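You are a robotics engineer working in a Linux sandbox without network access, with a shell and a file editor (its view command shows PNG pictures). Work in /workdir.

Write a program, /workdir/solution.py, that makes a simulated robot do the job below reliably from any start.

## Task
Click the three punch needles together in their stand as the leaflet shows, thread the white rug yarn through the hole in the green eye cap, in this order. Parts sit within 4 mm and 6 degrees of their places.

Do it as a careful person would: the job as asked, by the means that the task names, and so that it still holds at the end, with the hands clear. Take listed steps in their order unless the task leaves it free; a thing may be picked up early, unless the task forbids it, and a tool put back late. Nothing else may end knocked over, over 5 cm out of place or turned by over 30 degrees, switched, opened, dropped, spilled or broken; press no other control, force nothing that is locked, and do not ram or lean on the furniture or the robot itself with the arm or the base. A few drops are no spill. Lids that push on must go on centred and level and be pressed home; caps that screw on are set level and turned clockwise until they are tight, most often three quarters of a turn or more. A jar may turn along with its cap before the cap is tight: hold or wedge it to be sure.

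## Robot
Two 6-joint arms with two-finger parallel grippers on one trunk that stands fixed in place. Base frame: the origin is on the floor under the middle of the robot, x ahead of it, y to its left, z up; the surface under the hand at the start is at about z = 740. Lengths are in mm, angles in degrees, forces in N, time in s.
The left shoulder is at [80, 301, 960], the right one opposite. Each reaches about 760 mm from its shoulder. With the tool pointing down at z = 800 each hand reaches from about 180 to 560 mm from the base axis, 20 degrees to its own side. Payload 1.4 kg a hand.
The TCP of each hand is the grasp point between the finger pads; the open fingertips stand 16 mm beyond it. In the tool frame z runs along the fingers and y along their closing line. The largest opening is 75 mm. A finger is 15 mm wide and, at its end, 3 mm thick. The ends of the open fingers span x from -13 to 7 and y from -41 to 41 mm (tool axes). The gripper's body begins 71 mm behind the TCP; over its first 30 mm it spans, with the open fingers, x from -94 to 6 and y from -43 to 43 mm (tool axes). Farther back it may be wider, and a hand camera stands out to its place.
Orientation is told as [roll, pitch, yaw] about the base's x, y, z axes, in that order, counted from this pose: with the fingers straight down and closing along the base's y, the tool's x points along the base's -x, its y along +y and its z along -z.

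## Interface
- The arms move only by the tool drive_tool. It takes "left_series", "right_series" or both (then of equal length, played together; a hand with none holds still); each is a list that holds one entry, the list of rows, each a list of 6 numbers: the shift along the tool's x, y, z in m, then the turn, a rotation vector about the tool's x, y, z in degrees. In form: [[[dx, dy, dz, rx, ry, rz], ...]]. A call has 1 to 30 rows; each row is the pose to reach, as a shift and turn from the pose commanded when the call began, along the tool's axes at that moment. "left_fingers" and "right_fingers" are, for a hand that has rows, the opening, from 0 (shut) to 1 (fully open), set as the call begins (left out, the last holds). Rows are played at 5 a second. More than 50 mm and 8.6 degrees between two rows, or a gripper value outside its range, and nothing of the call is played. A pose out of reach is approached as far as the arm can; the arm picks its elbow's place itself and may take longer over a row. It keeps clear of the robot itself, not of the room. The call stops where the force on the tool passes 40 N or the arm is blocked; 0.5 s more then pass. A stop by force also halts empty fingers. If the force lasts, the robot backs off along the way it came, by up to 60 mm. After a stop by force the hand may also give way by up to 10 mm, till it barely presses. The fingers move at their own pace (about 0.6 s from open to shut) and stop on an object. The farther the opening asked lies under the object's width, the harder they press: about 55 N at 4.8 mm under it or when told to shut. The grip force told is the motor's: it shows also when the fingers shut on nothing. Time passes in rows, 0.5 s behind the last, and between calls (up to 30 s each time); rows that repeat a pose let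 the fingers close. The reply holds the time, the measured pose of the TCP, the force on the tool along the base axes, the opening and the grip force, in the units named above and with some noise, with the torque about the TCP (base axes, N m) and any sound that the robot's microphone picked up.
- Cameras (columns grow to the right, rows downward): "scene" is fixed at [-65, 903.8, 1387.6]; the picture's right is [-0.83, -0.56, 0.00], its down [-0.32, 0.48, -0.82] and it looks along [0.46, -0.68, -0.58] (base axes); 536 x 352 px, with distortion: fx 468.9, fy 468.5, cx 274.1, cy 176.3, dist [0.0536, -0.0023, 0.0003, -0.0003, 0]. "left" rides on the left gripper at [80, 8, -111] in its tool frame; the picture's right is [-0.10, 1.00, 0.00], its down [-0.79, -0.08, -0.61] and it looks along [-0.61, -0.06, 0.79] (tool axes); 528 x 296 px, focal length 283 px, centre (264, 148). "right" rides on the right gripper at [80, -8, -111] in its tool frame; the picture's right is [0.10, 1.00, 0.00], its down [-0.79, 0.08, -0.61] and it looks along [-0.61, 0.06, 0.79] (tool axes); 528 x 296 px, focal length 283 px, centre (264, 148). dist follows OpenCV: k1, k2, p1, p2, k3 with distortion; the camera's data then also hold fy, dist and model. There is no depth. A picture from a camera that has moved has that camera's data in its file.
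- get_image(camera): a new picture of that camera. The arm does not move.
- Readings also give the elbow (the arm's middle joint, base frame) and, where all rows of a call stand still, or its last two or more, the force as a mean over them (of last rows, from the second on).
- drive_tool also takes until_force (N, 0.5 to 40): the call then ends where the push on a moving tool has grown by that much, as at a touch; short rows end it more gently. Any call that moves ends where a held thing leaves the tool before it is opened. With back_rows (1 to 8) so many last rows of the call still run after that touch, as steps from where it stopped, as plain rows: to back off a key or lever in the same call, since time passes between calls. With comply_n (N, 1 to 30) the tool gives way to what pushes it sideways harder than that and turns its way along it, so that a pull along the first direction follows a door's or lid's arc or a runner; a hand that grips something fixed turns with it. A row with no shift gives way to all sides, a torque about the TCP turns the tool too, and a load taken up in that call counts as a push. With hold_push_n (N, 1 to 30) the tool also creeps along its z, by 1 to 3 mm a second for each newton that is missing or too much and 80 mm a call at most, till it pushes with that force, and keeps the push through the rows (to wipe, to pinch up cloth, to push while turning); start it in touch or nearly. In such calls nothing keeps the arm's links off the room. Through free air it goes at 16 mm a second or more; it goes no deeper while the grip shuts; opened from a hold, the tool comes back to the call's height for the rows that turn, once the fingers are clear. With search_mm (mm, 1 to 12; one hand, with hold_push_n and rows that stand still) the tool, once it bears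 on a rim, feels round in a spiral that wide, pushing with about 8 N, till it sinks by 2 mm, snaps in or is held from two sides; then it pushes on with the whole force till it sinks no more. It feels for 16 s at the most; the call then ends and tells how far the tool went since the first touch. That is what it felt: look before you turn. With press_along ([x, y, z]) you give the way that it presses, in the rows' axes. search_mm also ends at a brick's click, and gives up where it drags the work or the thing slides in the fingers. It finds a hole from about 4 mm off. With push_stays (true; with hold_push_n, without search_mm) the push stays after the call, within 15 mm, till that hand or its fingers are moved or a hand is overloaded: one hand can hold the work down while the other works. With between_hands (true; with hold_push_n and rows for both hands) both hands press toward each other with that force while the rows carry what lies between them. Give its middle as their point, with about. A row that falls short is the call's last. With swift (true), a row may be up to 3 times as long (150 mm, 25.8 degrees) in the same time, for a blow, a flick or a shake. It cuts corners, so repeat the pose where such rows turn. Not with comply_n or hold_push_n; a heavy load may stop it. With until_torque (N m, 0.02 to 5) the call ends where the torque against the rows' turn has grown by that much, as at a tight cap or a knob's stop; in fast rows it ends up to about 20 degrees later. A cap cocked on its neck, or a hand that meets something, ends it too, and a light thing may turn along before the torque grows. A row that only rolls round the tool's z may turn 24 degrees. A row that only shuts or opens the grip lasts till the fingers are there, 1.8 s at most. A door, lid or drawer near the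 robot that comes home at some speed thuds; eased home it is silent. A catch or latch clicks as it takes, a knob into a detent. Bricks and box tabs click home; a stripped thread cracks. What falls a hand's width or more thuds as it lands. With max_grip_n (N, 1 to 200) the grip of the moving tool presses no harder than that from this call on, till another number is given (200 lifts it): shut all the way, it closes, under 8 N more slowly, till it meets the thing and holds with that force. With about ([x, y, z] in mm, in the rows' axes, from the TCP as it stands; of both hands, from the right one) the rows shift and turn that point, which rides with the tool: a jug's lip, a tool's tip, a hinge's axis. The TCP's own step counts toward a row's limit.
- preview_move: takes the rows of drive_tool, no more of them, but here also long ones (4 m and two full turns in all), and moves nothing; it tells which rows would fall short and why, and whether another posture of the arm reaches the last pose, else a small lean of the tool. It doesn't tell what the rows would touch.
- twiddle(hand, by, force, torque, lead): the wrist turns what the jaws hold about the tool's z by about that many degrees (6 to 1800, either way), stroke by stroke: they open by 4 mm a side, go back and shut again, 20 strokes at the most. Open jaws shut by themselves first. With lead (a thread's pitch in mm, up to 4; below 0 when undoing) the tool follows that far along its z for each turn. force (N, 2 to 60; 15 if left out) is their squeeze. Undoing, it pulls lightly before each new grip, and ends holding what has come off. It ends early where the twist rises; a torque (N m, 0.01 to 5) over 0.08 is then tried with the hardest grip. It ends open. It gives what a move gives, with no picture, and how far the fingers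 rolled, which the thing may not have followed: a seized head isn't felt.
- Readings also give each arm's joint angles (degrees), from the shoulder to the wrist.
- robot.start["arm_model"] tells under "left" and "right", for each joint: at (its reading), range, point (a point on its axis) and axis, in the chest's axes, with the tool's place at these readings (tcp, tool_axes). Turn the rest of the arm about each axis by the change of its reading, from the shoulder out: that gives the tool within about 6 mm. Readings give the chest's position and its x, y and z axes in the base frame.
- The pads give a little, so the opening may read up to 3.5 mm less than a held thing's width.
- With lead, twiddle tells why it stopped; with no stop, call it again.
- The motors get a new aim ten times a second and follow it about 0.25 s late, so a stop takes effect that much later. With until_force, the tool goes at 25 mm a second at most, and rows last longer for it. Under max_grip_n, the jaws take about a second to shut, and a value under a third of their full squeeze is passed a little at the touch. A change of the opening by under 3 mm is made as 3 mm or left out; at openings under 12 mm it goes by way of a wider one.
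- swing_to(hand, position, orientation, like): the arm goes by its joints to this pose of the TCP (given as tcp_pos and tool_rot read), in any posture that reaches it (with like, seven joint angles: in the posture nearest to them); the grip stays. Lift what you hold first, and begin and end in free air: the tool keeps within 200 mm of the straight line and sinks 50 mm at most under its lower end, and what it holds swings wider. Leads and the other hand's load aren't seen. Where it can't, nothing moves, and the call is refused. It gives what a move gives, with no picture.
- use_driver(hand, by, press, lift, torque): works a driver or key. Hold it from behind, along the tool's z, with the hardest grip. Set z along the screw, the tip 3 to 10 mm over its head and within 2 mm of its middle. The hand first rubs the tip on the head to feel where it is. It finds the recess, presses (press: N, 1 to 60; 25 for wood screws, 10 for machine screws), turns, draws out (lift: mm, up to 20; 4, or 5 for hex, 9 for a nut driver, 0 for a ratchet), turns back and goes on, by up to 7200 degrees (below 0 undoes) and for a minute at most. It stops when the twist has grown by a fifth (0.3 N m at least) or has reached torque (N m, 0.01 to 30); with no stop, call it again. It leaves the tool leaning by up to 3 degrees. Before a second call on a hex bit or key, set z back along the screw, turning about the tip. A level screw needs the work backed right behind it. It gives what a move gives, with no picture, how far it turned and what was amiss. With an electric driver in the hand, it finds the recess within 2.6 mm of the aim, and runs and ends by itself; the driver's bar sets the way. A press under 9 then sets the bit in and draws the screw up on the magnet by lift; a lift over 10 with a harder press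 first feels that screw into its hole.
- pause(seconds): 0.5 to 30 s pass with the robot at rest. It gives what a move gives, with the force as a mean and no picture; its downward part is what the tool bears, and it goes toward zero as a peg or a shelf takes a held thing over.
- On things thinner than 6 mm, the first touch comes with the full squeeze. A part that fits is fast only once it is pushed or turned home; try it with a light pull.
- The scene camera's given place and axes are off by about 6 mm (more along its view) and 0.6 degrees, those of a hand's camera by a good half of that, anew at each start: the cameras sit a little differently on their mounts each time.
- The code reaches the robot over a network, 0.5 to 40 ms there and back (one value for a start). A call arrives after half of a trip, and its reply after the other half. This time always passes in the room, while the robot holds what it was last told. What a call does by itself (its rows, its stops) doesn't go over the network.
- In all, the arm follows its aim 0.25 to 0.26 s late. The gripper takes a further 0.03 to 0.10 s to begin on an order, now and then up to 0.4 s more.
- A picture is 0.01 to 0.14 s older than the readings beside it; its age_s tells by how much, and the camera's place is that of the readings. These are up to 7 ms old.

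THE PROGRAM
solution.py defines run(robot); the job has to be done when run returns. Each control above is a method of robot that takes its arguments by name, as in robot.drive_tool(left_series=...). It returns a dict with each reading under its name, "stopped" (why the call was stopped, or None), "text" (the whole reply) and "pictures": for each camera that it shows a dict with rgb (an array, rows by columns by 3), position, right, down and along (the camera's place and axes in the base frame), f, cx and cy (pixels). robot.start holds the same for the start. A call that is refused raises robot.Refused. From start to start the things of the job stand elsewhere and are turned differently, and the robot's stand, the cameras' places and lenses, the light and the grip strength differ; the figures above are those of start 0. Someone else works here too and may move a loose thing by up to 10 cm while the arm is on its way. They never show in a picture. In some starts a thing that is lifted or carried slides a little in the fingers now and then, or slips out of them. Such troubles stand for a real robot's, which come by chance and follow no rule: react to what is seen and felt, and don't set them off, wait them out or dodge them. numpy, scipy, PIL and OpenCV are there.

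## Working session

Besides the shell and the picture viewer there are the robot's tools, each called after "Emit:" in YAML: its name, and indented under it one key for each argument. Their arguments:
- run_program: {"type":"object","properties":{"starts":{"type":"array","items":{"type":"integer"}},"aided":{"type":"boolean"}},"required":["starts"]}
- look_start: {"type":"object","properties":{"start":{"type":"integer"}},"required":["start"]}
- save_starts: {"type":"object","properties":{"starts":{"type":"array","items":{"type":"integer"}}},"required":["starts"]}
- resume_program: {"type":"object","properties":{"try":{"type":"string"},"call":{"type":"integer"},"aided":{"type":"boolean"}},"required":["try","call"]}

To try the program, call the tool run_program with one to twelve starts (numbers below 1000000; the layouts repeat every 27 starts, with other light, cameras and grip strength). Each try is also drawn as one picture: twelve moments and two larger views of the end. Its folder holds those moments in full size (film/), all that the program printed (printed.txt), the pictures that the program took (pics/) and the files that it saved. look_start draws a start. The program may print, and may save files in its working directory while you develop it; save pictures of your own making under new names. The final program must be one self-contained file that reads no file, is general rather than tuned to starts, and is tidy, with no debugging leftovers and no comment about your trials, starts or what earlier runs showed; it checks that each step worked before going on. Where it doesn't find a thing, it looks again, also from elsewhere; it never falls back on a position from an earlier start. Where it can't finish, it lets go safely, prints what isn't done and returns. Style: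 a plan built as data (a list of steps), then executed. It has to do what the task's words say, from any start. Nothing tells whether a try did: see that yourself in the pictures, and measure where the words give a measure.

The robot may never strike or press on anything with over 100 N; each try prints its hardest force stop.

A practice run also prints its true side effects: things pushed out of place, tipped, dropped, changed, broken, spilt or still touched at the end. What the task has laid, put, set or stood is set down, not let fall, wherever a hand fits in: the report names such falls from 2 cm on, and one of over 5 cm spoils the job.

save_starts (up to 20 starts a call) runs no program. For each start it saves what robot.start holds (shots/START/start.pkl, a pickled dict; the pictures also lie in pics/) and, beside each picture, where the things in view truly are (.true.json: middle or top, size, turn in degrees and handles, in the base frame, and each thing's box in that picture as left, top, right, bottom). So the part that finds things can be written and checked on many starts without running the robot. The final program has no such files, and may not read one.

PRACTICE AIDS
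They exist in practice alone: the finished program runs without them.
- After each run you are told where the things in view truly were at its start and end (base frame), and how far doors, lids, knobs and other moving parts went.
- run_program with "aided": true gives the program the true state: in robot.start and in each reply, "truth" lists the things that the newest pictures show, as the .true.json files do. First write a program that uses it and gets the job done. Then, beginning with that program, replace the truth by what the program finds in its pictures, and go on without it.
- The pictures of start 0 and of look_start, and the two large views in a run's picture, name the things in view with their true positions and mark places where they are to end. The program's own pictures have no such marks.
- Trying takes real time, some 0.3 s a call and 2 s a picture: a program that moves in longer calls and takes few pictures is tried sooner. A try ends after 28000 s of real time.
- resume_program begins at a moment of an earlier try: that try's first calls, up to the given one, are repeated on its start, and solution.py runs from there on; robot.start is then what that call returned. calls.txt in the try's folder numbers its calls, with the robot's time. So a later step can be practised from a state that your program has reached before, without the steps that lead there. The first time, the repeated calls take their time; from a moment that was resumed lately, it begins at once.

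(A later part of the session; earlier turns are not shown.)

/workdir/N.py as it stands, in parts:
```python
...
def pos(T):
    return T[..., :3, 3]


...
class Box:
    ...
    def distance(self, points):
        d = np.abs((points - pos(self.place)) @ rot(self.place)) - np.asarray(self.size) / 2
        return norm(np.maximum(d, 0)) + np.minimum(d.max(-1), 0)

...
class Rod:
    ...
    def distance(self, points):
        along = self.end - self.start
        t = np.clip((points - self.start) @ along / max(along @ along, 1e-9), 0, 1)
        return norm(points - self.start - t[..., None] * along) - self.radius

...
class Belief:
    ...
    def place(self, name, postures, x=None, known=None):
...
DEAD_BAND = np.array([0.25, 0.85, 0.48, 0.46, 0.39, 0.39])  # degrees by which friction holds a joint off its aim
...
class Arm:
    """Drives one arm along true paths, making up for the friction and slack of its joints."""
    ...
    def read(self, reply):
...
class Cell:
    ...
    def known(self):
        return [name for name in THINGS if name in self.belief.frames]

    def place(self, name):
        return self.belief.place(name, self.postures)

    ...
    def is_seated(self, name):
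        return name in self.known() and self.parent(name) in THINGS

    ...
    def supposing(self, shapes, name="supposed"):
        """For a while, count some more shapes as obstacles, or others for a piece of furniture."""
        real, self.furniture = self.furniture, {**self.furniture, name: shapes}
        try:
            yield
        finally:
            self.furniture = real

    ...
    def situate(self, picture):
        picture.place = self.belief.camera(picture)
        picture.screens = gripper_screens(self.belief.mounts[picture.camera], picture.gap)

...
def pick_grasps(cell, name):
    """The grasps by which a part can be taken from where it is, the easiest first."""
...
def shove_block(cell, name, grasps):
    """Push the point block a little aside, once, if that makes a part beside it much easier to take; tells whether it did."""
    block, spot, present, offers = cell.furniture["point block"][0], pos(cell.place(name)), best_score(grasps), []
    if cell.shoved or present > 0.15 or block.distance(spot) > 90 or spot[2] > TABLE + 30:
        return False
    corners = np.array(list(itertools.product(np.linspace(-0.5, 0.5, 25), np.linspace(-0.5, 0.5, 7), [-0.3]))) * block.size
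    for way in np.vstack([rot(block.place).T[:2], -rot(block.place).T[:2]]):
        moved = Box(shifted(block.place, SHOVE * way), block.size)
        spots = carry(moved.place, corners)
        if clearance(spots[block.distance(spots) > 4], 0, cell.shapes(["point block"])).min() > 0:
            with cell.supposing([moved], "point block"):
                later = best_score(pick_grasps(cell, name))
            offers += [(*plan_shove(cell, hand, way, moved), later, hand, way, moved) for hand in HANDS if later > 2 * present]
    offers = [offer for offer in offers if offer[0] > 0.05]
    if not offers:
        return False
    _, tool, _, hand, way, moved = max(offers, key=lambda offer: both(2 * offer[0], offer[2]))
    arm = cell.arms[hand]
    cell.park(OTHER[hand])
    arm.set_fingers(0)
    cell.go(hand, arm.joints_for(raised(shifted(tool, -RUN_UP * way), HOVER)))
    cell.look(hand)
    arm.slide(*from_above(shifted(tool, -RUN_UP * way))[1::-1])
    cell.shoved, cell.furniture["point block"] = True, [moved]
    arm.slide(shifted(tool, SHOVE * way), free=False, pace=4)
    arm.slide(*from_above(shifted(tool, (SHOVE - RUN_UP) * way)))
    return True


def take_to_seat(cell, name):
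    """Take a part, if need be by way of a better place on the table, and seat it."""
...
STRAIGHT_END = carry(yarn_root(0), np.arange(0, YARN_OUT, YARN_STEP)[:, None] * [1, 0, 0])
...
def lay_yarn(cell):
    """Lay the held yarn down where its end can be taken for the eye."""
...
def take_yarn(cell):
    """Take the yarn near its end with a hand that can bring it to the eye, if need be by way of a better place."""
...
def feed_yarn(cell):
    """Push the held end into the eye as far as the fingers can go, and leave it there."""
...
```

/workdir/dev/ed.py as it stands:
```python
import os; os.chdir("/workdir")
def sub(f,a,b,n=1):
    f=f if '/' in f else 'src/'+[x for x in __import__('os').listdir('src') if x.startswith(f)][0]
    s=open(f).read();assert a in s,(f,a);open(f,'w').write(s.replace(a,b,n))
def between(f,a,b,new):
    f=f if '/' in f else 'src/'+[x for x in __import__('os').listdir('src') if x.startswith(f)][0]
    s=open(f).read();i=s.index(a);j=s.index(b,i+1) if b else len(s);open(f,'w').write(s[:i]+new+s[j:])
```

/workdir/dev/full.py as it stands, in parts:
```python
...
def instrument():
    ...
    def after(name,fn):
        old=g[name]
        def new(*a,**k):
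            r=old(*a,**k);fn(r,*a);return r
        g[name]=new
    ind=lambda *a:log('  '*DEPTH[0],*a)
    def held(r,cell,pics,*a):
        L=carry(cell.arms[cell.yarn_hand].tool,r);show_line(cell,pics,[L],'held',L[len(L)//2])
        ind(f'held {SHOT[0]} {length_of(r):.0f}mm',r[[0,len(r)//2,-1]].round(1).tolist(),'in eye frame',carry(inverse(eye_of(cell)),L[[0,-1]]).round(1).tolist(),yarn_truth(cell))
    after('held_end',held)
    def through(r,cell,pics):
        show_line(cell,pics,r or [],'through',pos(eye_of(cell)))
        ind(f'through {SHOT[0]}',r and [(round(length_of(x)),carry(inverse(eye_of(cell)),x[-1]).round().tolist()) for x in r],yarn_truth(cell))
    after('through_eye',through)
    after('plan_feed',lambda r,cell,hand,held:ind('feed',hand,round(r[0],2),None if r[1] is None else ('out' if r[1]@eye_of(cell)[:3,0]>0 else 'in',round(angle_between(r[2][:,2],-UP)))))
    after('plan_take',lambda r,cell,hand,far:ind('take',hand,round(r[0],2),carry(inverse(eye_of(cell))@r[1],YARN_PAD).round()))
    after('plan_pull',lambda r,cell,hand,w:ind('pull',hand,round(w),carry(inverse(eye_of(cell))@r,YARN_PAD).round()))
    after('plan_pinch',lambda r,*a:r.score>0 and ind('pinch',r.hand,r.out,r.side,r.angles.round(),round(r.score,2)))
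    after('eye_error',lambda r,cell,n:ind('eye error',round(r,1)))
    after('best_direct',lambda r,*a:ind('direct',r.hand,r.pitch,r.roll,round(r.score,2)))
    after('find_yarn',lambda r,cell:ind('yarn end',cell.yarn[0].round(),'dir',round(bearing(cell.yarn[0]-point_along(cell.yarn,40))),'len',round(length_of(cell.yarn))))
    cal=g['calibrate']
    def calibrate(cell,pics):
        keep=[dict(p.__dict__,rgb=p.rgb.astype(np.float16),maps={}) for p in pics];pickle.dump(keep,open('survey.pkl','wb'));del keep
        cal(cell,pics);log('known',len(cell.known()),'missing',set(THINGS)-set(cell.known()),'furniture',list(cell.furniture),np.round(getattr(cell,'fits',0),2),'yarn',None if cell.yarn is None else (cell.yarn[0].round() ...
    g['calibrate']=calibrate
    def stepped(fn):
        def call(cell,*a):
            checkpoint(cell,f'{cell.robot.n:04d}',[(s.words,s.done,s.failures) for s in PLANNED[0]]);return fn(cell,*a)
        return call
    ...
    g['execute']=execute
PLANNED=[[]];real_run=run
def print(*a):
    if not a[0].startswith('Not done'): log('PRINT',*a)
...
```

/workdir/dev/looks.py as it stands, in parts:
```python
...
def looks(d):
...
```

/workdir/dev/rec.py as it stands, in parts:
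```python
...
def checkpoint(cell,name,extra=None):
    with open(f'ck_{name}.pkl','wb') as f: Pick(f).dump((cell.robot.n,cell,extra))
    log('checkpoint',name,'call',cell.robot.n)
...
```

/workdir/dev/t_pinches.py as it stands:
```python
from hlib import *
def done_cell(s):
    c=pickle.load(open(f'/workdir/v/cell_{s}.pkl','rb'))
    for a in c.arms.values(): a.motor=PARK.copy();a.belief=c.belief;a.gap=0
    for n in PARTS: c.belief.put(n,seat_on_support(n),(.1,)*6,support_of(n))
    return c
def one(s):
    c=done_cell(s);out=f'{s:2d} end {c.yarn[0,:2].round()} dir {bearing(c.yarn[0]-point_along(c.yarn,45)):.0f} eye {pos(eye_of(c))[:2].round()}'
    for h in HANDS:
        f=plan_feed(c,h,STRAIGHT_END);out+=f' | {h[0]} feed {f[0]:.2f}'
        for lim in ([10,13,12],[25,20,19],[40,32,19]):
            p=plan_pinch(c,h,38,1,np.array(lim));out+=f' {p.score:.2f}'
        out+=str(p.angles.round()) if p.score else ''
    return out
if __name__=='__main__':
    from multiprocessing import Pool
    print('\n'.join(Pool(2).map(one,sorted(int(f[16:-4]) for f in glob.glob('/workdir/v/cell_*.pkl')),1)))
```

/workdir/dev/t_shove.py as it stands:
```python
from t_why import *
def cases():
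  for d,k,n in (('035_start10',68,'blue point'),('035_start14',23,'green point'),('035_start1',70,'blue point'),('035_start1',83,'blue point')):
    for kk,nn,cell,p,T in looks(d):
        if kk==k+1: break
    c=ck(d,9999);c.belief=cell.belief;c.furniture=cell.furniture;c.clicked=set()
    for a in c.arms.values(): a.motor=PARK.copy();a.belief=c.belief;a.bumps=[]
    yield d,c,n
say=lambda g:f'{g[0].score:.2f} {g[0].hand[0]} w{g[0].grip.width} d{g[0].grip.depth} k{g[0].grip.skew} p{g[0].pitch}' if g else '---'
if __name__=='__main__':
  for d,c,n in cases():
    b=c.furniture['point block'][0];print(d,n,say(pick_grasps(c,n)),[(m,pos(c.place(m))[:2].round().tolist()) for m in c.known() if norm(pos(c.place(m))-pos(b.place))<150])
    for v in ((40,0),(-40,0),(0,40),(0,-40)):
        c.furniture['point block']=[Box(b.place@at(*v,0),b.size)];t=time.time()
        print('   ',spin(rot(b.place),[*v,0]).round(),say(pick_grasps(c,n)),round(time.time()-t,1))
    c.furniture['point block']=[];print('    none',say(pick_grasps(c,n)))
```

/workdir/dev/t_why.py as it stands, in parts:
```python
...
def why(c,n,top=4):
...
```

```bash
cd /workdir/dev && export OMP_NUM_THREADS=1 OPENBLAS_NUM_THREADS=1 && cat > t_shove3.py <<'E'
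from t_shove import *
for d,c,n in cases():
    if '14' not in d: continue
    why(c,n,8)
    with c.supposing([], "point block"): print(say(pick_grasps(c,n)));why(c,n,6)
    print({k:[(pos(b.place).round().tolist(),np.round(b.size).tolist()) for b in v] for k,v in c.furniture.items()})
    print([(m,pos(c.place(m))[:2].round().tolist()) for m in c.known()])
E
timeout 500 python3 t_shove3.py; grep -n "LIMITS\|def joint_room" -A3 ../src/p1*.py | head -30; grep -v "^ *fingers\|checkpoint" ../runs/035_start14/log.txt | cut -c1-150 | head -30; ls ../shots/14/pics
```

```text
green point [736. 417. 748.] axis 45 90
   -0.11 left w3 d3 k0 p124 r240 jr3 [-12.  82.  33.  25.  91.  42.] tab (0.83, [6.0, 8.0, 15.0]) obs -0.11 point block b-1 -3mm like 0.20
   -0.18 left w3 d4 k0 p124 r240 jr3 [-12.  82.  32.  25.  91.  42.] tab (-0.18, [6.0, 8.0, 15.0]) obs -0.17 point block b-1 -4mm like 0.27
   -0.19 left w3 d3 k15 p137 r250 jr2 [ -4.  83.  32.  26. 122.  52.] tab (1.05, [6.0, 11.0, 15.0]) obs -0.19 point block b-1 -4mm like 0.15
   -0.22 left w3 d4 k15 p137 r250 jr2 [ -4.  83.  31.  26. 122.  52.] tab (-0.05, [6.0, 11.0, 15.0]) obs -0.22 point block b-1 -5mm like 0.19
   -0.61 left w3 d3 k0 p124 r230 jr12 [-14.  76.  50.   7.  84.  47.] tab (-0.15, [6.0, 8.0, 15.0]) obs -0.61 point block b-1 -11mm like 0.20
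   -0.62 left w3 d3 k15 p124 r240 jr6 [ -9.  78.  39.  22. 103.  55.] tab (-0.62, [6.0, 11.0, 15.0]) obs -0.08 point block b-1 -3mm like 0.15
   -0.72 left w3 d3 k15 p131 r240 jr12 [ -7.  75.  50.  12. 110.  55.] tab (-0.62, [6.0, 11.0, 15.0]) obs -0.72 point block b-1 -12mm like 0.15
   -0.72 left w3 d3 k15 p137 r240 jr14 [ -5.  73.  56.   5. 117.  55.] tab (-0.62, [6.0, 11.0, 15.0]) obs -0.72 point block b-1 -12mm like 0.15
0.09 l w3 d4 k0 p137
green point [736. 417. 748.] axis 45 90
   0.35 left w3 d3 k-15 p137 r250 jr11 [-10.  75.  49.   9.  95.  26.] tab (1.04, [6.0, 11.0, 15.0]) obs 1.70 beyond b0 40mm like 0.15
   0.33 left w3 d3 k0 p137 r250 jr10 [ -7.  76.  47.  12. 109.  38.] tab (1.07, np.int64(0)) obs 1.70 beyond b0 40mm like 0.20
   0.32 left w3 d4 k0 p137 r250 jr10 [ -7.  76.  47.  12. 109.  38.] tab (0.93, [6.0, 8.0, 15.0]) obs 1.70 beyond b0 40mm like 0.27
   0.28 left w3 d3 k0 p131 r240 jr12 [-10.  74.  51.   9.  97.  43.] tab (0.82, [6.0, 8.0, 15.0]) obs 1.70 beyond b0 40mm like 0.20
   0.26 left w3 d3 k0 p137 r240 jr16 [ -9.  72.  60.  -1. 102.  43.] tab (0.61, [88.0, 8.0, -121.0]) obs 1.70 beyond b0 40mm like 0.20
   0.18 left w3 d4 k-15 p137 r260 jr5 [ -7.  79.  38.  19. 103.  21.] tab (1.07, np.int64(0)) obs 1.70 beyond b0 40mm like 0.19
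211:def joint_room(q):
212-    """Degrees left to the nearest joint limit or to a stretched or folded wrist or elbow."""
213-    low = np.maximum(JOINT_LOW, [-110, -60, 27, -88, 8, -118])
214-    high = np.minimum(JOINT_HIGH, [110, 118, 170, 88, 172, 118])
>survey [call 0]
  look 1 l found 0 missed [] 
  look 2 l found 0 missed [] 
  look 3 l found 0 missed [] 
  look 4 l found 0 missed [] 
  look 5 l found 0 missed [] 
  look 6 l found 0 missed [] 
  look 7 l found 0 missed [] 
  look 8 l found 0 missed [] 
  look 9 l found 0 missed [] 
  look 10 r found 0 missed [] 
  look 11 r found 0 missed [] 
  look 12 r found 0 missed [] 
  look 13 r found 0 missed [] 
  look 14 r found 0 missed [] 
  look 15 r found 0 missed [] 
  look 16 r found 0 missed [] 
  look 17 r found 0 missed [] 
  look 18 r found 0 missed [] 
  look 19 l found 0 missed [] 
  look 20 l found 0 missed [] 
  look 21 l found 0 missed [] 
  look 22 l found 0 missed [] 
known 10 missing set() furniture ['leaflet', 'skein', 'point block', 'handle rest', 'beyond'] [0.85 0.86 0.54 0.33] yarn (array([ 581., -230.,  742.])
>find_stand [call 62]
>set_in_place green point [call 62]
  >locate green point [call 62]
    >confirm_part green point [call 62]
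      look 23 l found 1 missed [] green point: 68/70 moved 0.1 err [ 4.9 -3.2  0.1] tilt 90/90 yaw 136 z 748
      look 24 l found 1 missed [] green point: 67/76 moved 0.2 err [ 5.1 -3.   0.1] tilt 90/90 yaw 136 z 748
000_left.json
000_left.png
000_left.true.json
000_right.json
000_right.png
000_right.true.json
000_scene.json
000_scene.png
000_scene.true.jsonTraceback (most recent call last):
  File "/workdir/dev/t_shove3.py", line 6, in <module>
    print({k:[(pos(b.place).round().tolist(),np.round(b.size).tolist()) for b in v] for k,v in c.furniture.items()})
                   ^^^^^^^
AttributeError: 'Rod' object has no attribute 'place'
```

```bash
cd /workdir && python3 - <<'E'
import sys;sys.path.insert(0,'/workdir/dev')
from ed import *
sub('pa','block.distance(spot) > 90','block.distance(spot) > 140')
s=open('dev/full.py').read()
s=s.replace("""    after('held_end',held)
""","""    after('held_end',held)
    after('level_end',lambda r,cell,p:held(r,cell,[p]))
    after('plan_shove',lambda r,cell,hand,way,m:ind('shove',hand,way.round(1),round(r[0],2)))
""").replace("after('best_direct',lambda r,*a:","after('best_direct',lambda r,*a:").replace("""            checkpoint(cell,f'{cell.robot.n:04d}'""","""            if cell.robot.n>CAP: raise RuntimeError('cap')
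            checkpoint(cell,f'{cell.robot.n:04d}'""").replace("PLANNED=[[]];","CAP=1150;PLANNED=[[]];")
open('dev/full.py','w').write(s)
E
cat dev/rec.py | head -50; cat build.py
```

```text
import pickle,sys,time,traceback
sys.path.insert(0,'/workdir/dev')
class Recorder:
    """Logs every call and reply to rec.pkl."""
    def __init__(self,robot):
        self._r=robot;self.start=robot.start;self.Refused=robot.Refused;self._f=open('rec.pkl','wb');self.n=0
        pickle.dump(('start',{},dict(robot.start)),self._f)
    def __getattr__(self,name):
        def call(**kw):
            r=getattr(self._r,name)(**kw);self.n+=1;self.last=r
            pickle.dump((name,kw,dict(r,pictures=None)),self._f);self._f.flush();return r
        return call
LOG=[None]
def log(*a):
    if LOG[0] is None: LOG[0]=open('log.txt','w')
    with np.printoptions(precision=2,suppress=True,linewidth=220): __import__("builtins").print(*a,file=LOG[0],flush=True)
class Pick(pickle.Pickler):
    def persistent_id(self,o):
        if isinstance(o,type) and globals().get(o.__name__) is o and o.__module__==Cell.__module__: return 'class:'+o.__name__
        if isinstance(o,Recorder): return 'robot'
class Unpick(pickle.Unpickler):
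    def persistent_load(self,k): return self.robot if k=='robot' else globals()[k[6:]]
def checkpoint(cell,name,extra=None):
    with open(f'ck_{name}.pkl','wb') as f: Pick(f).dump((cell.robot.n,cell,extra))
    log('checkpoint',name,'call',cell.robot.n)
def restore(robot,path):
    u=Unpick(open(path,'rb'));u.robot=robot;n,cell,extra=u.load()
    if robot is not None: robot.n=n
    return cell,extra
def tname(n): return 'needle stand' if n=='stand' else n.replace(' point',' needle point').replace(' handle',' needle handle').replace(' cap',' eye cap')
def centre_of(name,T):
    if name=='stand': return carry(T,[0,0,-23])
    st=THINGS[name].stages;return carry(T,[0,0,(st[:,0].min()+st[:,1].max())/2])
def overlay(cell,p,scale=2):
    im=cv2.resize(np.clip(p.rgb,0,255).astype(np.uint8),None,fx=scale,fy=scale,interpolation=cv2.INTER_CUBIC)
    for n in cell.known():
        T=cell.belief.place(n,p.postures)
        P=np.vstack([d.outline(carry(inverse(T),pos(p.place)))[0] for d in THINGS[n].drums]);P=carry(T,P);P=P[p.shows(P)]
        for u in p.project(P): cv2.circle(im,tuple(int(x) for x in np.round((u+.5)*scale-.5)),0,(255,255,0) if n in p.found else (255,0,255),-1)
    return im[...,::-1]
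SHOT=[0]
def shot(cell,p,tag=''):
    SHOT[0]+=1;cv2.imwrite(f'o{SHOT[0]:03d}_{tag}.jpg',overlay(cell,p))
import glob,sys,re
def source(upto=None):
    return '\n\n'.join(open(f).read().rstrip('\n')+'\n' for f in sorted(glob.glob('/workdir/src/p*.py')))
if __name__=='__main__':
    src=source()
    open('/workdir/N.py','w').write(src)
    if len(sys.argv)>1 and sys.argv[1]=='final': open('/workdir/solution.py','w').write(src)
    elif len(sys.argv)>1: open('/workdir/solution.py','w').write(src+'\n\n'+open('/workdir/dev/rec.py').read()+'\n\n'+'\n\n'.join(open(f).read() for f in sys.argv[1:]))
```

```bash
cd /workdir && cat dev/fake.py | head -60; cat dev/looks.py | head -40; python3 -c "import pyflakes"
```

```text
from load import *
class R0:
    def __init__(s,k): s.start=TR.start(k)
def fake(s,done=9):
    cell=Cell(R0(s));T=TR.truth(s);st=T['needle stand']
    cell.belief.put('stand',pose(about(2,st['yaw']),[*st['centre'][:2],STAND_TOP]),[.1]*6)
    for n in list(PARTS)[:done]: cell.belief.put(n,seat_on_support(n),[.1]*6,support_of(n))
    cell.furniture={}
    if 'needle leaflet' in T:
        L=T['needle leaflet'];R=about(2,L['yaw']+90);cell.furniture['leaflet']=leaflet_shapes(pose(R,[*(np.array(L['centre'])-96*R[:,0])[:2],TABLE]))
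    for n,k in (('point block','point block'),('handle rest','handle rest'),('skein','rug wool skein')):
        if k in T: cell.furniture[n]=[Box(pose(about(2,T[k]['yaw']),T[k]['centre']),np.array(T[k]['size']))]
    for a in cell.arms.values(): a.motor=PARK.copy();a.gap=0
    return cell
from load import *
import N
class Un(pickle.Unpickler):
    def persistent_load(self,k): return None if k=='robot' else getattr(N,k[6:])
class FakeArm: pass
def looks(d):
    f=open(f'/workdir/runs/{d}/looks.pkl','rb')
    while True:
        try: k,n,B,p,furn,gaps,T=Un(f).load()
        except EOFError: return
        for h in HANDS:
            if (h,'stretch') not in B.slots: B.renew((h,'stretch'),*ARM_ERRORS['stretch'][::-1])
        cell=Cell.__new__(Cell);cell.belief=B;cell.furniture=furn;cell.arms={};cell.rng=np.random.default_rng(0)
        for h in HANDS:
            a=FakeArm();a.q=p.postures[h];a.gap=gaps[h];a.tool=B.tool(h,a.q);cell.arms[h]=a
        p.rgb=p.rgb.astype(np.float32);p.after=p.place;cell.situate(p)
        yield k,n,cell,p,{t['name']:t for t in T or []}
def crop(p,point,half=22,scale=5,pts=None,col=(0,255,255)):
    u=np.round(p.project(point)).astype(int);im=cv2.copyMakeBorder(p.rgb.clip(0,255).astype(np.uint8)[...,::-1],200,200,200,200,0)
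    im=cv2.resize(im[u[1]+200-half:u[1]+200+half,u[0]+200-half:u[0]+200+half],None,fx=scale,fy=scale,interpolation=cv2.INTER_CUBIC)
    if pts is not None:
        for v in p.project(pts): cv2.circle(im,tuple(int(x) for x in np.round((v-u+half+.5)*scale-.5)),1,col,-1)
    return im
Traceback (most recent call last):
  File "<string>", line 1, in <module>
    import pyflakes
ModuleNotFoundError: No module named 'pyflakes'
```

```bash
cd /workdir/dev && export OMP_NUM_THREADS=1 OPENBLAS_NUM_THREADS=1 && cat > smoke.py <<'E'
from t_pinches import *
import t_shove,N,copy
for k,n,c0,P,T in looks('037_start26'): break
def send(a,aims,**o):
    a.aim=aims[-1].copy();a.motor=a.aim-np.clip(a.aim-a.motor,-DEAD_BAND,DEAD_BAND);a.force=np.zeros(3);a.snaps+=1
    for k,v in o.items():
        if k.endswith('fingers'): a.gap=v*75 if v or a.grip is None else a.grip.width
def snap(c,h):
    p=copy.copy(P);p.camera=h;p.maps={};p.gap,p.postures=c.arms[h].gap,c.postures;c.situate(p);return p
def look(c,h,new_hold=False):
    p=snap(c,h);p.found={n:0 for n in c.known()};p.missed=[];return p
Arm.send=send;Cell.look=look
def strands_of(c): c.strands=c.yarn[:30].copy()
N.find_yarn=strands_of;N.locate=lambda c,n:None;N.read_eye=lambda *a:True
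le=N.level_end;N.level_end=lambda c,p:(le(c,p),STRAIGHT_END)[1];he=N.held_end;N.held_end=lambda c,p,e:(he(c,p,e),STRAIGHT_END)[1]
def prep(c):
    c.__dict__.update(shoved=False,clicked=set(),yarn_hand=None,threaded=None,held=None,stand_misses=0,rng=np.random.default_rng(0))
    for a in c.arms.values(): a.aim=a.motor.copy();a.grip=None;a.bumps=[];a.slack=np.zeros(6);a.force=np.zeros(3);a.opening=a.gap;a.snaps=0
    return c
if __name__=='__main__':
    c=prep(done_cell(int(sys.argv[1])));t=time.time()
    take_yarn(c);print(c.pinch,time.time()-t)
    lay_yarn(c);print(c.yarn[0],time.time()-t)
    take_yarn(c);print(c.pinch,time.time()-t)
    feed_yarn(c);print(c.threaded,time.time()-t)
    for d,c,n in t_shove.cases():
        prep(c)
        try: take_to_seat(c,n)
        except Trouble as e: print(e)
        print(d,c.shoved,c.is_seated(n),time.time()-t)
E
timeout 550 python3 smoke.py 26
```

```text
Pinch(hand='left', out=np.float64(38.0), side=1, angles=array([ 1.64,  7.56, 17.68]), score=np.float64(0.40895325442700137)) 2.4605369567871094
[540.01 243.21 741.5 ] 3.818314552307129
Pinch(hand='left', out=np.float64(38.0), side=1, angles=array([-0., -0.,  0.]), score=np.float64(1.0)) 6.2867772579193115
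[0.11 0.99 0.  ] 10.558299541473389
035_start10 True True 18.789397716522217
no hand can get at the green point
035_start14 False False 22.02027940750122
035_start1 True True 34.96326780319214
035_start1 False True 47.22846865653992
```

```bash
cd /workdir && export OMP_NUM_THREADS=1 OPENBLAS_NUM_THREADS=1 && python3 build.py dev/trace.py dev/full.py && cd dev && timeout 550 python3 smoke.py 20 | tail -4; cd .. && python3 -m py_compile solution.py && rm -rf src_c11 && cp -r src src_c11 && df -h /workdir | tail -1 && du -sh runs
```

```text
035_start10 True True 18.038062572479248
035_start14 True True 37.91707944869995
035_start1 True True 50.867801666259766
035_start1 False True 63.760398626327515
/dev/vda        252G   12G   70G  14% /
8.2G	runs
```

Emit:
run_program:
  starts: [37,41,28,29,35,45,47,51,52,40,46,43]
  aided: true

```text
start 37: the program ran to its end; ended at 1857 s after 1030 calls; force stops 0; side effects: none; picture: runs/038_start37/film.png
truly, at the start (base frame, mm): needle stand middle [422.0, 63.0, 763.0], turned 162.0 degrees; red needle point middle [629.0, 37.0, 748.0], turned -20.0 degrees; blue needle point middle [546.0, 327.0, 748.0], turned 105.0 degrees; green needle point middle [499.0, 294.0, 748.0], turned 149.0 degrees; red needle handle middle [619.0, -101.0, 753.0], turned -128.0 degrees; red eye cap middle [682.0, 302.0, 753.0], turned 70.0 degrees; blue needle handle middle [467.0, -214.0, 753.0], turned -112.0 degrees; blue eye cap middle [397.0, 391.0, 753.0], turned 172.0 degrees; green needle handle middle [443.0, -306.0, 753.0], turned 144.0 degrees; green eye cap middle [568.0, -75.0, 753.0], turned 128.0 degrees; white rug yarn middle [590.0, -313.0, 746.0]; handle rest middle [531.0, -200.0,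 750.0], turned -90.0 degrees; rug wool skein middle [620.0, -369.0, 776.0], turned -167.0 degrees; point block middle [553.0, 240.0, 760.0], turned -86.0 degrees
truly, at the end (base frame, mm): needle stand middle [422.0, 63.0, 763.0], turned 162.0 degrees; red needle handle middle [492.0, 32.0, 845.0], turned -60.0 degrees; red eye cap middle [492.0, 32.0, 896.0], turned -17.0 degrees; blue needle handle middle [420.0, 56.0, 845.0], turned -91.0 degrees; blue eye cap middle [420.0, 56.0, 896.0], turned 163.0 degrees; green needle handle middle [349.0, 78.0, 845.0], turned -166.0 degrees; green eye cap middle [349.0, 78.0, 896.0], turned 162.0 degrees; white rug yarn middle [385.0, 3.0, 812.0]
END calls 1030 cpu 212 fails 3 left 0 []

start 41: the program ran to its end; ended at 704 s after 345 calls; force stops 0; side effects: none; picture: runs/038_start41/film.png
truly, at the start (base frame, mm): needle stand middle [517.0, 128.0, 763.0], turned 1.0 degrees; red needle point middle [686.0, 212.0, 748.0], turned -144.0 degrees; blue needle point middle [450.0, 301.0, 748.0], turned 145.0 degrees; green needle point middle [721.0, 421.0, 748.0], turned 136.0 degrees; red needle handle middle [397.0, 50.0, 753.0], turned 65.0 degrees; red eye cap middle [605.0, 26.0, 753.0], turned -16.0 degrees; blue needle handle middle [424.0, -255.0, 753.0], turned 21.0 degrees; blue eye cap middle [424.0, 234.0, 753.0], turned -21.0 degrees; green needle handle middle [412.0, -198.0, 753.0], turned -145.0 degrees; green eye cap middle [504.0, 549.0, 753.0], turned 44.0 degrees; white rug yarn middle [667.0, -137.0, 756.0]; handle rest middle [495.0, -133.0, 750.0], turned -98.0 degrees; point block middle [581.0, 355.0, 760.0], turned -90.0 degrees
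truly, at the end (base frame, mm): needle stand middle [517.0, 128.0, 763.0], turned 1.0 degrees; red needle point middle [442.0, 135.0, 784.0], turned -73.0 degrees; blue needle point middle [517.0, 135.0, 782.0], turned 116.0 degrees; green needle point middle [721.0, 421.0, 748.0], turned 136.0 degrees; red needle handle middle [397.0, 50.0, 753.0], turned 65.0 degrees; red eye cap middle [605.0, 26.0, 753.0], turned -16.0 degrees; blue needle handle middle [424.0, -255.0, 753.0], turned 21.0 degrees; blue eye cap middle [424.0, 234.0, 753.0], turned -21.0 degrees; green needle handle middle [412.0, -198.0, 753.0], turned -145.0 degrees; green eye cap middle [504.0, 549.0, 753.0], turned 44.0 degrees; white rug yarn middle [667.0, -137.0, 756.0]
END calls 345 cpu 92 fails 7 left 29 ['put the green point in its place']

start 28: the program ran to its end; ended at 2197 s after 1179 calls; force stops 0; side effects: none; picture: runs/038_start28/film.png
truly, at the start (base frame, mm): needle stand middle [450.0, 218.0, 763.0], turned -7.0 degrees; red needle point middle [506.0, 464.0, 748.0], turned 131.0 degrees; blue needle point middle [653.0, 502.0, 748.0], turned 6.0 degrees; green needle point middle [425.0, 331.0, 748.0], turned 66.0 degrees; red needle handle middle [442.0, -5.0, 753.0], turned -88.0 degrees; red eye cap middle [371.0, 445.0, 753.0], turned -154.0 degrees; blue needle handle middle [707.0, 165.0, 753.0], turned 87.0 degrees; blue eye cap middle [675.0, 244.0, 753.0], turned -30.0 degrees; green needle handle middle [431.0, 66.0, 753.0], turned -24.0 degrees; green eye cap middle [417.0, 433.0, 753.0], turned 177.0 degrees; white rug yarn middle [657.0, -64.0, 742.0]; handle rest middle [531.0, 0.0, 750.0], turned -90.0 degrees; point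 block middle [614.0, 413.0, 760.0], turned -94.0 degrees
truly, at the end (base frame, mm): needle stand middle [450.0, 218.0, 763.0], turned -7.0 degrees; red needle point middle [376.0, 236.0, 784.0], turned 175.0 degrees; green needle point middle [525.0, 216.0, 781.0], turned 162.0 degrees; red needle handle middle [376.0, 236.0, 845.0], turned 156.0 degrees; blue needle handle middle [451.0, 225.0, 845.0], turned 153.0 degrees; blue eye cap middle [451.0, 225.0, 896.0], turned -8.0 degrees; green needle handle middle [525.0, 216.0, 845.0], turned 108.0 degrees; white rug yarn middle [607.0, 85.0, 755.0]
   ~~^^^^^^^^^^^
  File "solution.py", line 3196, in execute
    step.action(cell, *step.arguments)
    ~~~~~~~~~~~^^^^^^^^^^^^^^^^^^^^^^^
  File "solution.py", line 3363, in call
    if cell.robot.n>CAP: raise RuntimeError('cap')
                         ^^^^^^^^^^^^^^^^^^^^^^^^^
RuntimeError: cap

END calls 1179 cpu 269 fails 3 left 8 ['take the end of the yarn']

start 29: the program ran to its end; ended at 1827 s after 1073 calls; force stops 0; side effects: none; picture: runs/038_start29/film.png
truly, at the start (base frame, mm): needle stand middle [460.0, 79.0, 763.0], turned -1.0 degrees; red needle point middle [567.0, 187.0, 748.0], turned -150.0 degrees; blue needle point middle [594.0, 211.0, 748.0], turned 149.0 degrees; green needle point middle [652.0, 135.0, 748.0], turned 105.0 degrees; red needle handle middle [463.0, -75.0, 753.0], turned 180.0 degrees; red eye cap middle [509.0, 267.0, 753.0], turned 21.0 degrees; blue needle handle middle [647.0, 43.0, 753.0], turned 60.0 degrees; blue eye cap middle [447.0, 410.0, 753.0], turned 101.0 degrees; green needle handle middle [438.0, -164.0, 753.0], turned -40.0 degrees; green eye cap middle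 [419.0, 291.0, 753.0], turned 167.0 degrees; white rug yarn middle [625.0, -180.0, 742.0]; handle rest middle [531.0, -100.0, 750.0], turned -90.0 degrees; point block middle [581.0, 355.0, 760.0], turned -90.0 degrees
truly, at the end (base frame, mm): needle stand middle [460.0, 79.0, 763.0], turned -1.0 degrees; red needle point middle [385.0, 89.0, 784.0], turned -108.0 degrees; red needle handle middle [385.0, 89.0, 845.0], turned -169.0 degrees; red eye cap middle [385.0, 89.0, 897.0], turned -3.0 degrees; blue needle handle middle [461.0, 87.0, 845.0], turned 168.0 degrees; blue eye cap middle [461.0, 87.0, 896.0], turned -2.0 degrees; green needle handle middle [536.0, 85.0, 845.0], turned 156.0 degrees; green eye cap middle [536.0, 85.0, 896.0], turned 176.0 degrees; white rug yarn middle [611.0, 27.0, 778.0]
END calls 1073 cpu 165 fails 4 left 1 ['click the red cap home']

start 35: the program ran to its end; ended at 1807 s after 1045 calls; force stops 0; side effects: none; picture: runs/038_start35/film.png
truly, at the start (base frame, mm): needle stand middle [342.0, 175.0, 763.0], turned 76.0 degrees; red needle point middle [695.0, 449.0, 748.0], turned -86.0 degrees; blue needle point middle [565.0, 529.0, 748.0], turned 50.0 degrees; green needle point middle [459.0, 296.0, 748.0], turned -35.0 degrees; red needle handle middle [695.0, 63.0, 753.0], turned 80.0 degrees; red eye cap middle [353.0, 449.0, 753.0], turned -96.0 degrees; blue needle handle middle [585.0, 171.0, 753.0], turned 5.0 degrees; blue eye cap middle [486.0, 466.0, 753.0], turned 155.0 degrees; green needle handle middle [507.0, 90.0, 753.0], turned -55.0 degrees; green eye cap middle [411.0, 433.0, 753.0], turned -110.0 degrees; white rug yarn middle [612.0, -120.0, 742.0];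 handle rest middle [481.0, -50.0, 750.0], turned -90.0 degrees
truly, at the end (base frame, mm): needle stand middle [342.0, 175.0, 763.0], turned 76.0 degrees; red needle point middle [316.0, 104.0, 784.0], turned 85.0 degrees; red needle handle middle [316.0, 104.0, 845.0], turned 4.0 degrees; red eye cap middle [316.0, 104.0, 896.0], turned 79.0 degrees; blue needle handle middle [334.0, 176.0, 845.0], turned 137.0 degrees; blue eye cap middle [334.0, 176.0, 896.0], turned -101.0 degrees; green needle handle middle [352.0, 250.0, 845.0], turned -158.0 degrees; green eye cap middle [352.0, 250.0, 896.0], turned -102.0 degrees; white rug yarn middle [599.0, -234.0, 740.0]
END calls 1045 cpu 160 fails 9 left 8 ['take the end of the yarn']

start 45: the program ran to its end; ended at 1517 s after 939 calls; force stops 0; side effects: none; picture: runs/038_start45/film.png
truly, at the start (base frame, mm): needle stand middle [496.0, 230.0, 763.0], turned -90.0 degrees; red needle point middle [487.0, 520.0, 748.0], turned -148.0 degrees; blue needle point middle [420.0, 160.0, 748.0], turned -84.0 degrees; green needle point middle [311.0, 526.0, 748.0], turned 117.0 degrees; red needle handle middle [380.0, 212.0, 753.0], turned -79.0 degrees; red eye cap middle [592.0, 484.0, 753.0], turned 109.0 degrees; blue needle handle middle [405.0, 5.0, 753.0], turned -62.0 degrees; blue eye cap middle [261.0, 232.0, 753.0], turned -23.0 degrees; green needle handle middle [600.0, 129.0, 753.0], turned 140.0 degrees; green eye cap middle [358.0, 295.0, 753.0], turned 3.0 degrees; white rug yarn middle [583.0, -57.0, 744.0]; handle rest middle [488.0, -17.0, 750.0], turned -78.0 degrees; rug wool skein middle [629.0, -71.0, 777.0], turned -104.0 degrees; point block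 middle [531.0, 455.0, 760.0], turned -90.0 degrees
truly, at the end (base frame, mm): needle stand middle [496.0, 230.0, 763.0], turned -90.0 degrees; red needle point middle [504.0, 305.0, 784.0], turned -140.0 degrees; blue needle point middle [505.0, 230.0, 782.0], turned 92.0 degrees; green needle point middle [504.0, 155.0, 781.0], turned 39.0 degrees; red needle handle middle [504.0, 305.0, 845.0], turned 82.0 degrees; red eye cap middle [504.0, 305.0, 896.0], turned 90.0 degrees; blue needle handle middle [505.0, 230.0, 845.0], turned 165.0 degrees; blue eye cap middle [505.0, 230.0, 896.0], turned -90.0 degrees; green needle handle middle [504.0, 155.0, 845.0], turned 124.0 degrees; green eye cap middle [504.0, 155.0, 896.0], turned -89.0 degrees; white rug yarn middle [569.0, 58.0, 778.0]; point block middle [531.0, 455.0, 760.0], turned -90.0 degrees
END calls 939 cpu 156 fails 0 left 0 []

start 47: the program ran to its end; ended at 2021 s after 1159 calls; force stops 0; side effects: none; picture: runs/038_start47/film.png
truly, at the start (base frame, mm): needle stand middle [398.0, 307.0, 763.0], turned 17.0 degrees; red needle point middle [497.0, 487.0, 765.0], turned -90.0 degrees; blue needle point middle [571.0, 163.0, 748.0], turned 156.0 degrees; green needle point middle [392.0, 567.0, 748.0], turned -107.0 degrees; red needle handle middle [502.0, 118.0, 758.0], turned 10.0 degrees; red eye cap middle [613.0, 435.0, 753.0], turned 131.0 degrees; blue needle handle middle [401.0, -64.0, 753.0], turned -56.0 degrees; blue eye cap middle [416.0, 500.0, 753.0], turned -141.0 degrees; green needle handle middle [408.0, 69.0, 759.0], turned 121.0 degrees; green eye cap middle [681.0, 152.0, 753.0], turned 117.0 degrees; white rug yarn middle [588.0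, -42.0, 744.0]; handle rest middle [474.0, 23.0, 750.0], turned -92.0 degrees; point block middle [531.0, 505.0, 760.0], turned -90.0 degrees; rug wool skein middle [623.0, -24.0, 777.0], turned -141.0 degrees
truly, at the end (base frame, mm): needle stand middle [394.0, 312.0, 763.0], turned 20.0 degrees; red needle point middle [321.0, 294.0, 784.0], turned 177.0 degrees; blue needle point middle [391.0, 319.0, 782.0], turned -173.0 degrees; green needle point middle [462.0, 345.0, 781.0], turned 172.0 degrees; red needle handle middle [321.0, 294.0, 845.0], turned 97.0 degrees; red eye cap middle [321.0, 294.0, 896.0], turned 21.0 degrees; blue needle handle middle [391.0, 319.0, 845.0], turned 108.0 degrees; blue eye cap middle [391.0, 319.0, 896.0], turned -158.0 degrees; green needle handle middle [462.0, 345.0, 845.0], turned -75.0 degrees; green eye cap middle [462.0, 345.0, 896.0], turned -161.0 degrees; white rug yarn middle [576.0, 200.0, 778.0]; point block middle [532.0, 505.0, 760.0], turned -89.0 degrees
END calls 1159 cpu 210 fails 2 left 0 []

start 51: the program ran to its end; ended at 2177 s after 1206 calls; force stops 0; side effects: none; picture: runs/038_start51/film.png
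truly, at the start (base frame, mm): needle stand middle [437.0, 133.0, 763.0], turned -87.0 degrees; red needle point middle [368.0, 210.0, 748.0], turned -20.0 degrees; blue needle point middle [429.0, 367.0, 776.0], turned 11.0 degrees; green needle point middle [568.0, 253.0, 748.0], turned 151.0 degrees; red needle handle middle [590.0, 115.0, 753.0], turned -170.0 degrees; red eye cap middle [622.0, 343.0, 753.0], turned 58.0 degrees; blue needle handle middle [390.0, -251.0, 753.0], turned -86.0 degrees; blue eye cap middle [313.0, 398.0, 753.0], turned 31.0 degrees; green needle handle middle [324.0, -10.0, 753.0], turned -84.0 degrees; green eye cap middle [604.0, 177.0, 753.0], turned -73.0 degrees; white rug yarn middle [528.0, -188.0, 742.0]; handle rest middle [431.0, -100.0, 750.0], turned -90.0 degrees; point block middle [429.0, 366.0, 760.0], turned -100.0 degrees; rug wool skein middle [613.0, -219.0, 775.0], turned -113.0 degrees
truly, at the end (base frame, mm): needle stand middle [432.0, 135.0, 763.0], turned -90.0 degrees; red needle point middle [439.0, 210.0, 784.0], turned -77.0 degrees; red needle handle middle [439.0, 210.0, 845.0], turned 55.0 degrees; red eye cap middle [439.0, 210.0, 896.0], turned 93.0 degrees; blue needle handle middle [440.0, 136.0, 845.0], turned -103.0 degrees; blue eye cap middle [440.0, 136.0, 896.0], turned -89.0 degrees; green needle handle middle [440.0, 61.0, 845.0], turned -175.0 degrees; green eye cap middle [440.0, 61.0, 896.0], turned -82.0 degrees; white rug yarn middle [486.0, -65.0, 743.0]; handle rest middle [434.0, -99.0, 750.0], turned -91.0 degrees; point block middle [429.0, 366.0, 760.0], turned -100.0 degrees
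   ~~^^^^^^^^^^^
  File "solution.py", line 3196, in execute
    step.action(cell, *step.arguments)
    ~~~~~~~~~~~^^^^^^^^^^^^^^^^^^^^^^^
  File "solution.py", line 3363, in call
    if cell.robot.n>CAP: raise RuntimeError('cap')
                         ^^^^^^^^^^^^^^^^^^^^^^^^^
RuntimeError: cap

END calls 1206 cpu 269 fails 2 left 8 ['take the end of the yarn']

start 52: the program ran to its end; ended at 1813 s after 1160 calls; force stops 0; side effects: rug yarn is still touched; picture: runs/038_start52/film.png
truly, at the start (base frame, mm): needle stand middle [496.0, 280.0, 763.0], turned -90.0 degrees; blue needle point middle [607.0, 235.0, 748.0], turned 124.0 degrees; green needle point middle [607.0, 424.0, 748.0], turned 45.0 degrees; red needle handle middle [410.0, 188.0, 753.0], turned -15.0 degrees; red eye cap middle [406.0, 331.0, 753.0], turned 24.0 degrees; blue needle handle middle [402.0, 19.0, 753.0], turned -118.0 degrees; blue eye cap middle [336.0, 487.0, 753.0], turned 111.0 degrees; green needle handle middle [615.0, 157.0, 753.0], turned -79.0 degrees; green eye cap middle [421.0, 529.0, 753.0], turned -129.0 degrees; white rug yarn middle [645.0, 44.0, 742.0]; handle rest middle [481.0, 50.0, 750.0], turned -90.0 degrees; point block middle [531.0, 505.0, 760.0], turned -90.0 degrees
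truly, at the end (base frame, mm): needle stand middle [496.0, 280.0, 763.0], turned -90.0 degrees; red needle handle middle [504.0, 355.0, 845.0], turned 123.0 degrees; red eye cap middle [504.0, 355.0, 896.0], turned 90.0 degrees; blue needle handle middle [504.0, 279.0, 845.0], turned -118.0 degrees; blue eye cap middle [504.0, 279.0, 896.0], turned 90.0 degrees; green needle handle middle [504.0, 204.0, 845.0], turned -168.0 degrees; green eye cap middle [504.0, 204.0, 896.0], turned 90.0 degrees; white rug yarn middle [581.0, 63.0, 754.0]; handle rest middle [481.0, 50.0, 750.0], turned -90.0 degrees; rug wool skein middle [734.0, 1.0, 775.0], turned -98.0 degrees
   ~~^^^^^^^^^^^
  File "solution.py", line 3196, in execute
    step.action(cell, *step.arguments)
    ~~~~~~~~~~~^^^^^^^^^^^^^^^^^^^^^^^
  File "solution.py", line 3363, in call
    if cell.robot.n>CAP: raise RuntimeError('cap')
                         ^^^^^^^^^^^^^^^^^^^^^^^^^
RuntimeError: cap

END calls 1160 cpu 153 fails 2 left 7 ['push the yarn into the green eye']

start 40: the program ran to its end; ended at 1736 s after 1076 calls; force stops 0; side effects: none; picture: runs/038_start40/film.png
truly, at the start (base frame, mm): needle stand middle [489.0, 185.0, 763.0], turned -18.0 degrees; red needle point middle [606.0, 441.0, 748.0], turned 143.0 degrees; blue needle point middle [434.0, 386.0, 748.0], turned 107.0 degrees; green needle point middle [491.0, 568.0, 748.0], turned 140.0 degrees; red needle handle middle [364.0, -13.0, 753.0], turned -176.0 degrees; red eye cap middle [349.0, 422.0, 753.0], turned -62.0 degrees; blue needle handle middle [393.0, 27.0, 753.0], turned 157.0 degrees; blue eye cap middle [614.0, 340.0, 753.0], turned 156.0 degrees; green needle handle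 middle [437.0, -98.0, 753.0], turned 160.0 degrees; green eye cap middle [406.0, 567.0, 753.0], turned 113.0 degrees; white rug yarn middle [561.0, -117.0, 742.0]; handle rest middle [487.0, -48.0, 750.0], turned -80.0 degrees; point block middle [495.0, 426.0, 760.0], turned -100.0 degrees; rug wool skein middle [654.0, -151.0, 775.0], turned -92.0 degrees
truly, at the end (base frame, mm): needle stand middle [489.0, 185.0, 763.0], turned -18.0 degrees; green needle point middle [564.0, 170.0, 781.0], turned 131.0 degrees; red needle handle middle [420.0, 215.0, 845.0], turned 142.0 degrees; red eye cap middle [420.0, 215.0, 896.0], turned 162.0 degrees; blue needle handle middle [492.0, 193.0, 845.0], turned -36.0 degrees; blue eye cap middle [492.0, 193.0, 896.0], turned 164.0 degrees; green needle handle middle [564.0, 170.0, 845.0], turned 80.0 degrees; green eye cap middle [564.0, 170.0, 896.0], turned -17.0 degrees; white rug yarn middle [586.0, 41.0, 777.0]; point block middle [496.0, 426.0, 760.0], turned -100.0 degrees
END calls 1076 cpu 158 fails 1 left 0 []

start 46: the program ran to its end; ended at 2426 s after 1304 calls; force stops 0; side effects: none; picture: runs/038_start46/film.png
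truly, at the start (base frame, mm): needle stand middle [446.0, 230.0, 763.0], turned -90.0 degrees; red needle point middle [309.0, 388.0, 748.0], turned -97.0 degrees; blue needle point middle [375.0, 431.0, 748.0], turned -12.0 degrees; green needle point middle [431.0, 619.0, 748.0], turned 68.0 degrees; red needle handle middle [330.0, 245.0, 753.0], turned 110.0 degrees; red eye cap middle [357.0, 342.0, 753.0], turned -70.0 degrees; blue needle handle middle [329.0, 136.0, 753.0], turned 150.0 degrees; blue eye cap middle [591.0, 492.0, 753.0], turned -167.0 degrees; green needle handle middle [537.0, 119.0, 753.0], turned 37.0 degrees; green eye cap middle [560.0, 312.0, 753.0], turned 67.0 degrees; white rug yarn middle [539.0, -85.0, 742.0]; handle rest middle [431.0, 0.0, 750.0], turned -90.0 degrees; point block middle [481.0, 455.0, 760.0], turned -90.0 degrees; rug wool skein middle [648.0, -67.0, 775.0], turned -128.0 degrees
truly, at the end (base frame, mm): needle stand middle [446.0, 230.0, 763.0], turned -90.0 degrees; red needle point middle [454.0, 305.0, 784.0], turned 92.0 degrees; red needle handle middle [454.0, 305.0, 845.0], turned 67.0 degrees; red eye cap middle [454.0, 305.0, 896.0], turned -91.0 degrees; green needle handle middle [454.0, 155.0, 845.0], turned -72.0 degrees; green eye cap middle [454.0, 155.0, 896.0], turned 167.0 degrees; white rug yarn middle [438.0, -123.0, 744.0]; point block middle [481.0, 455.0, 760.0], turned -90.0 degrees
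   ~~^^^^^^^^^^^
  File "solution.py", line 3196, in execute
    step.action(cell, *step.arguments)
    ~~~~~~~~~~~^^^^^^^^^^^^^^^^^^^^^^^
  File "solution.py", line 3363, in call
    if cell.robot.n>CAP: raise RuntimeError('cap')
                         ^^^^^^^^^^^^^^^^^^^^^^^^^
RuntimeError: cap

END calls 1304 cpu 311 fails 4 left 8 ['take the end of the yarn']

start 43: the program ran to its end; ended at 1855 s after 1073 calls; force stops 0; side effects: none; picture: runs/038_start43/film.png
truly, at the start (base frame, mm): needle stand middle [494.0, 86.0, 763.0], turned -84.0 degrees; red needle point middle [350.0, 238.0, 748.0], turned 110.0 degrees; blue needle point middle [452.0, 345.0, 748.0], turned -146.0 degrees; green needle point middle [448.0, 241.0, 748.0], turned 134.0 degrees; red needle handle middle [452.0, -236.0, 759.0], turned 177.0 degrees; red eye cap middle [655.0, 38.0, 753.0], turned 109.0 degrees; blue needle handle middle [451.0, -122.0, 759.0], turned 156.0 degrees; blue eye cap middle [417.0, 415.0, 753.0], turned 31.0 degrees; green needle handle middle [368.0, 153.0, 753.0], turned 127.0 degrees; green eye cap middle [712.0, 451.0, 753.0], turned -7.0 degrees; white rug yarn middle [579.0, -307.0, 755.0]; handle rest middle [501.0, -158.0, 750.0], turned -96.0 degrees; point block middle [531.0, 305.0, 760.0], turned -90.0 degrees
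truly, at the end (base frame, mm): needle stand middle [494.0, 86.0, 763.0], turned -84.0 degrees; red needle handle middle [494.0, 161.0, 845.0], turned -149.0 degrees; red eye cap middle [494.0, 161.0, 896.0], turned 96.0 degrees; blue needle handle middle [501.0, 86.0, 845.0], turned -134.0 degrees; blue eye cap middle [501.0, 86.0, 896.0], turned -83.0 degrees; green needle handle middle [510.0, 12.0, 845.0], turned 148.0 degrees; green eye cap middle [510.0, 12.0, 896.0], turned -86.0 degrees; white rug yarn middle [609.0, -141.0, 789.0]; point block middle [531.0, 305.0, 760.0], turned -90.0 degrees
END calls 1073 cpu 178 fails 0 left 0 []
```

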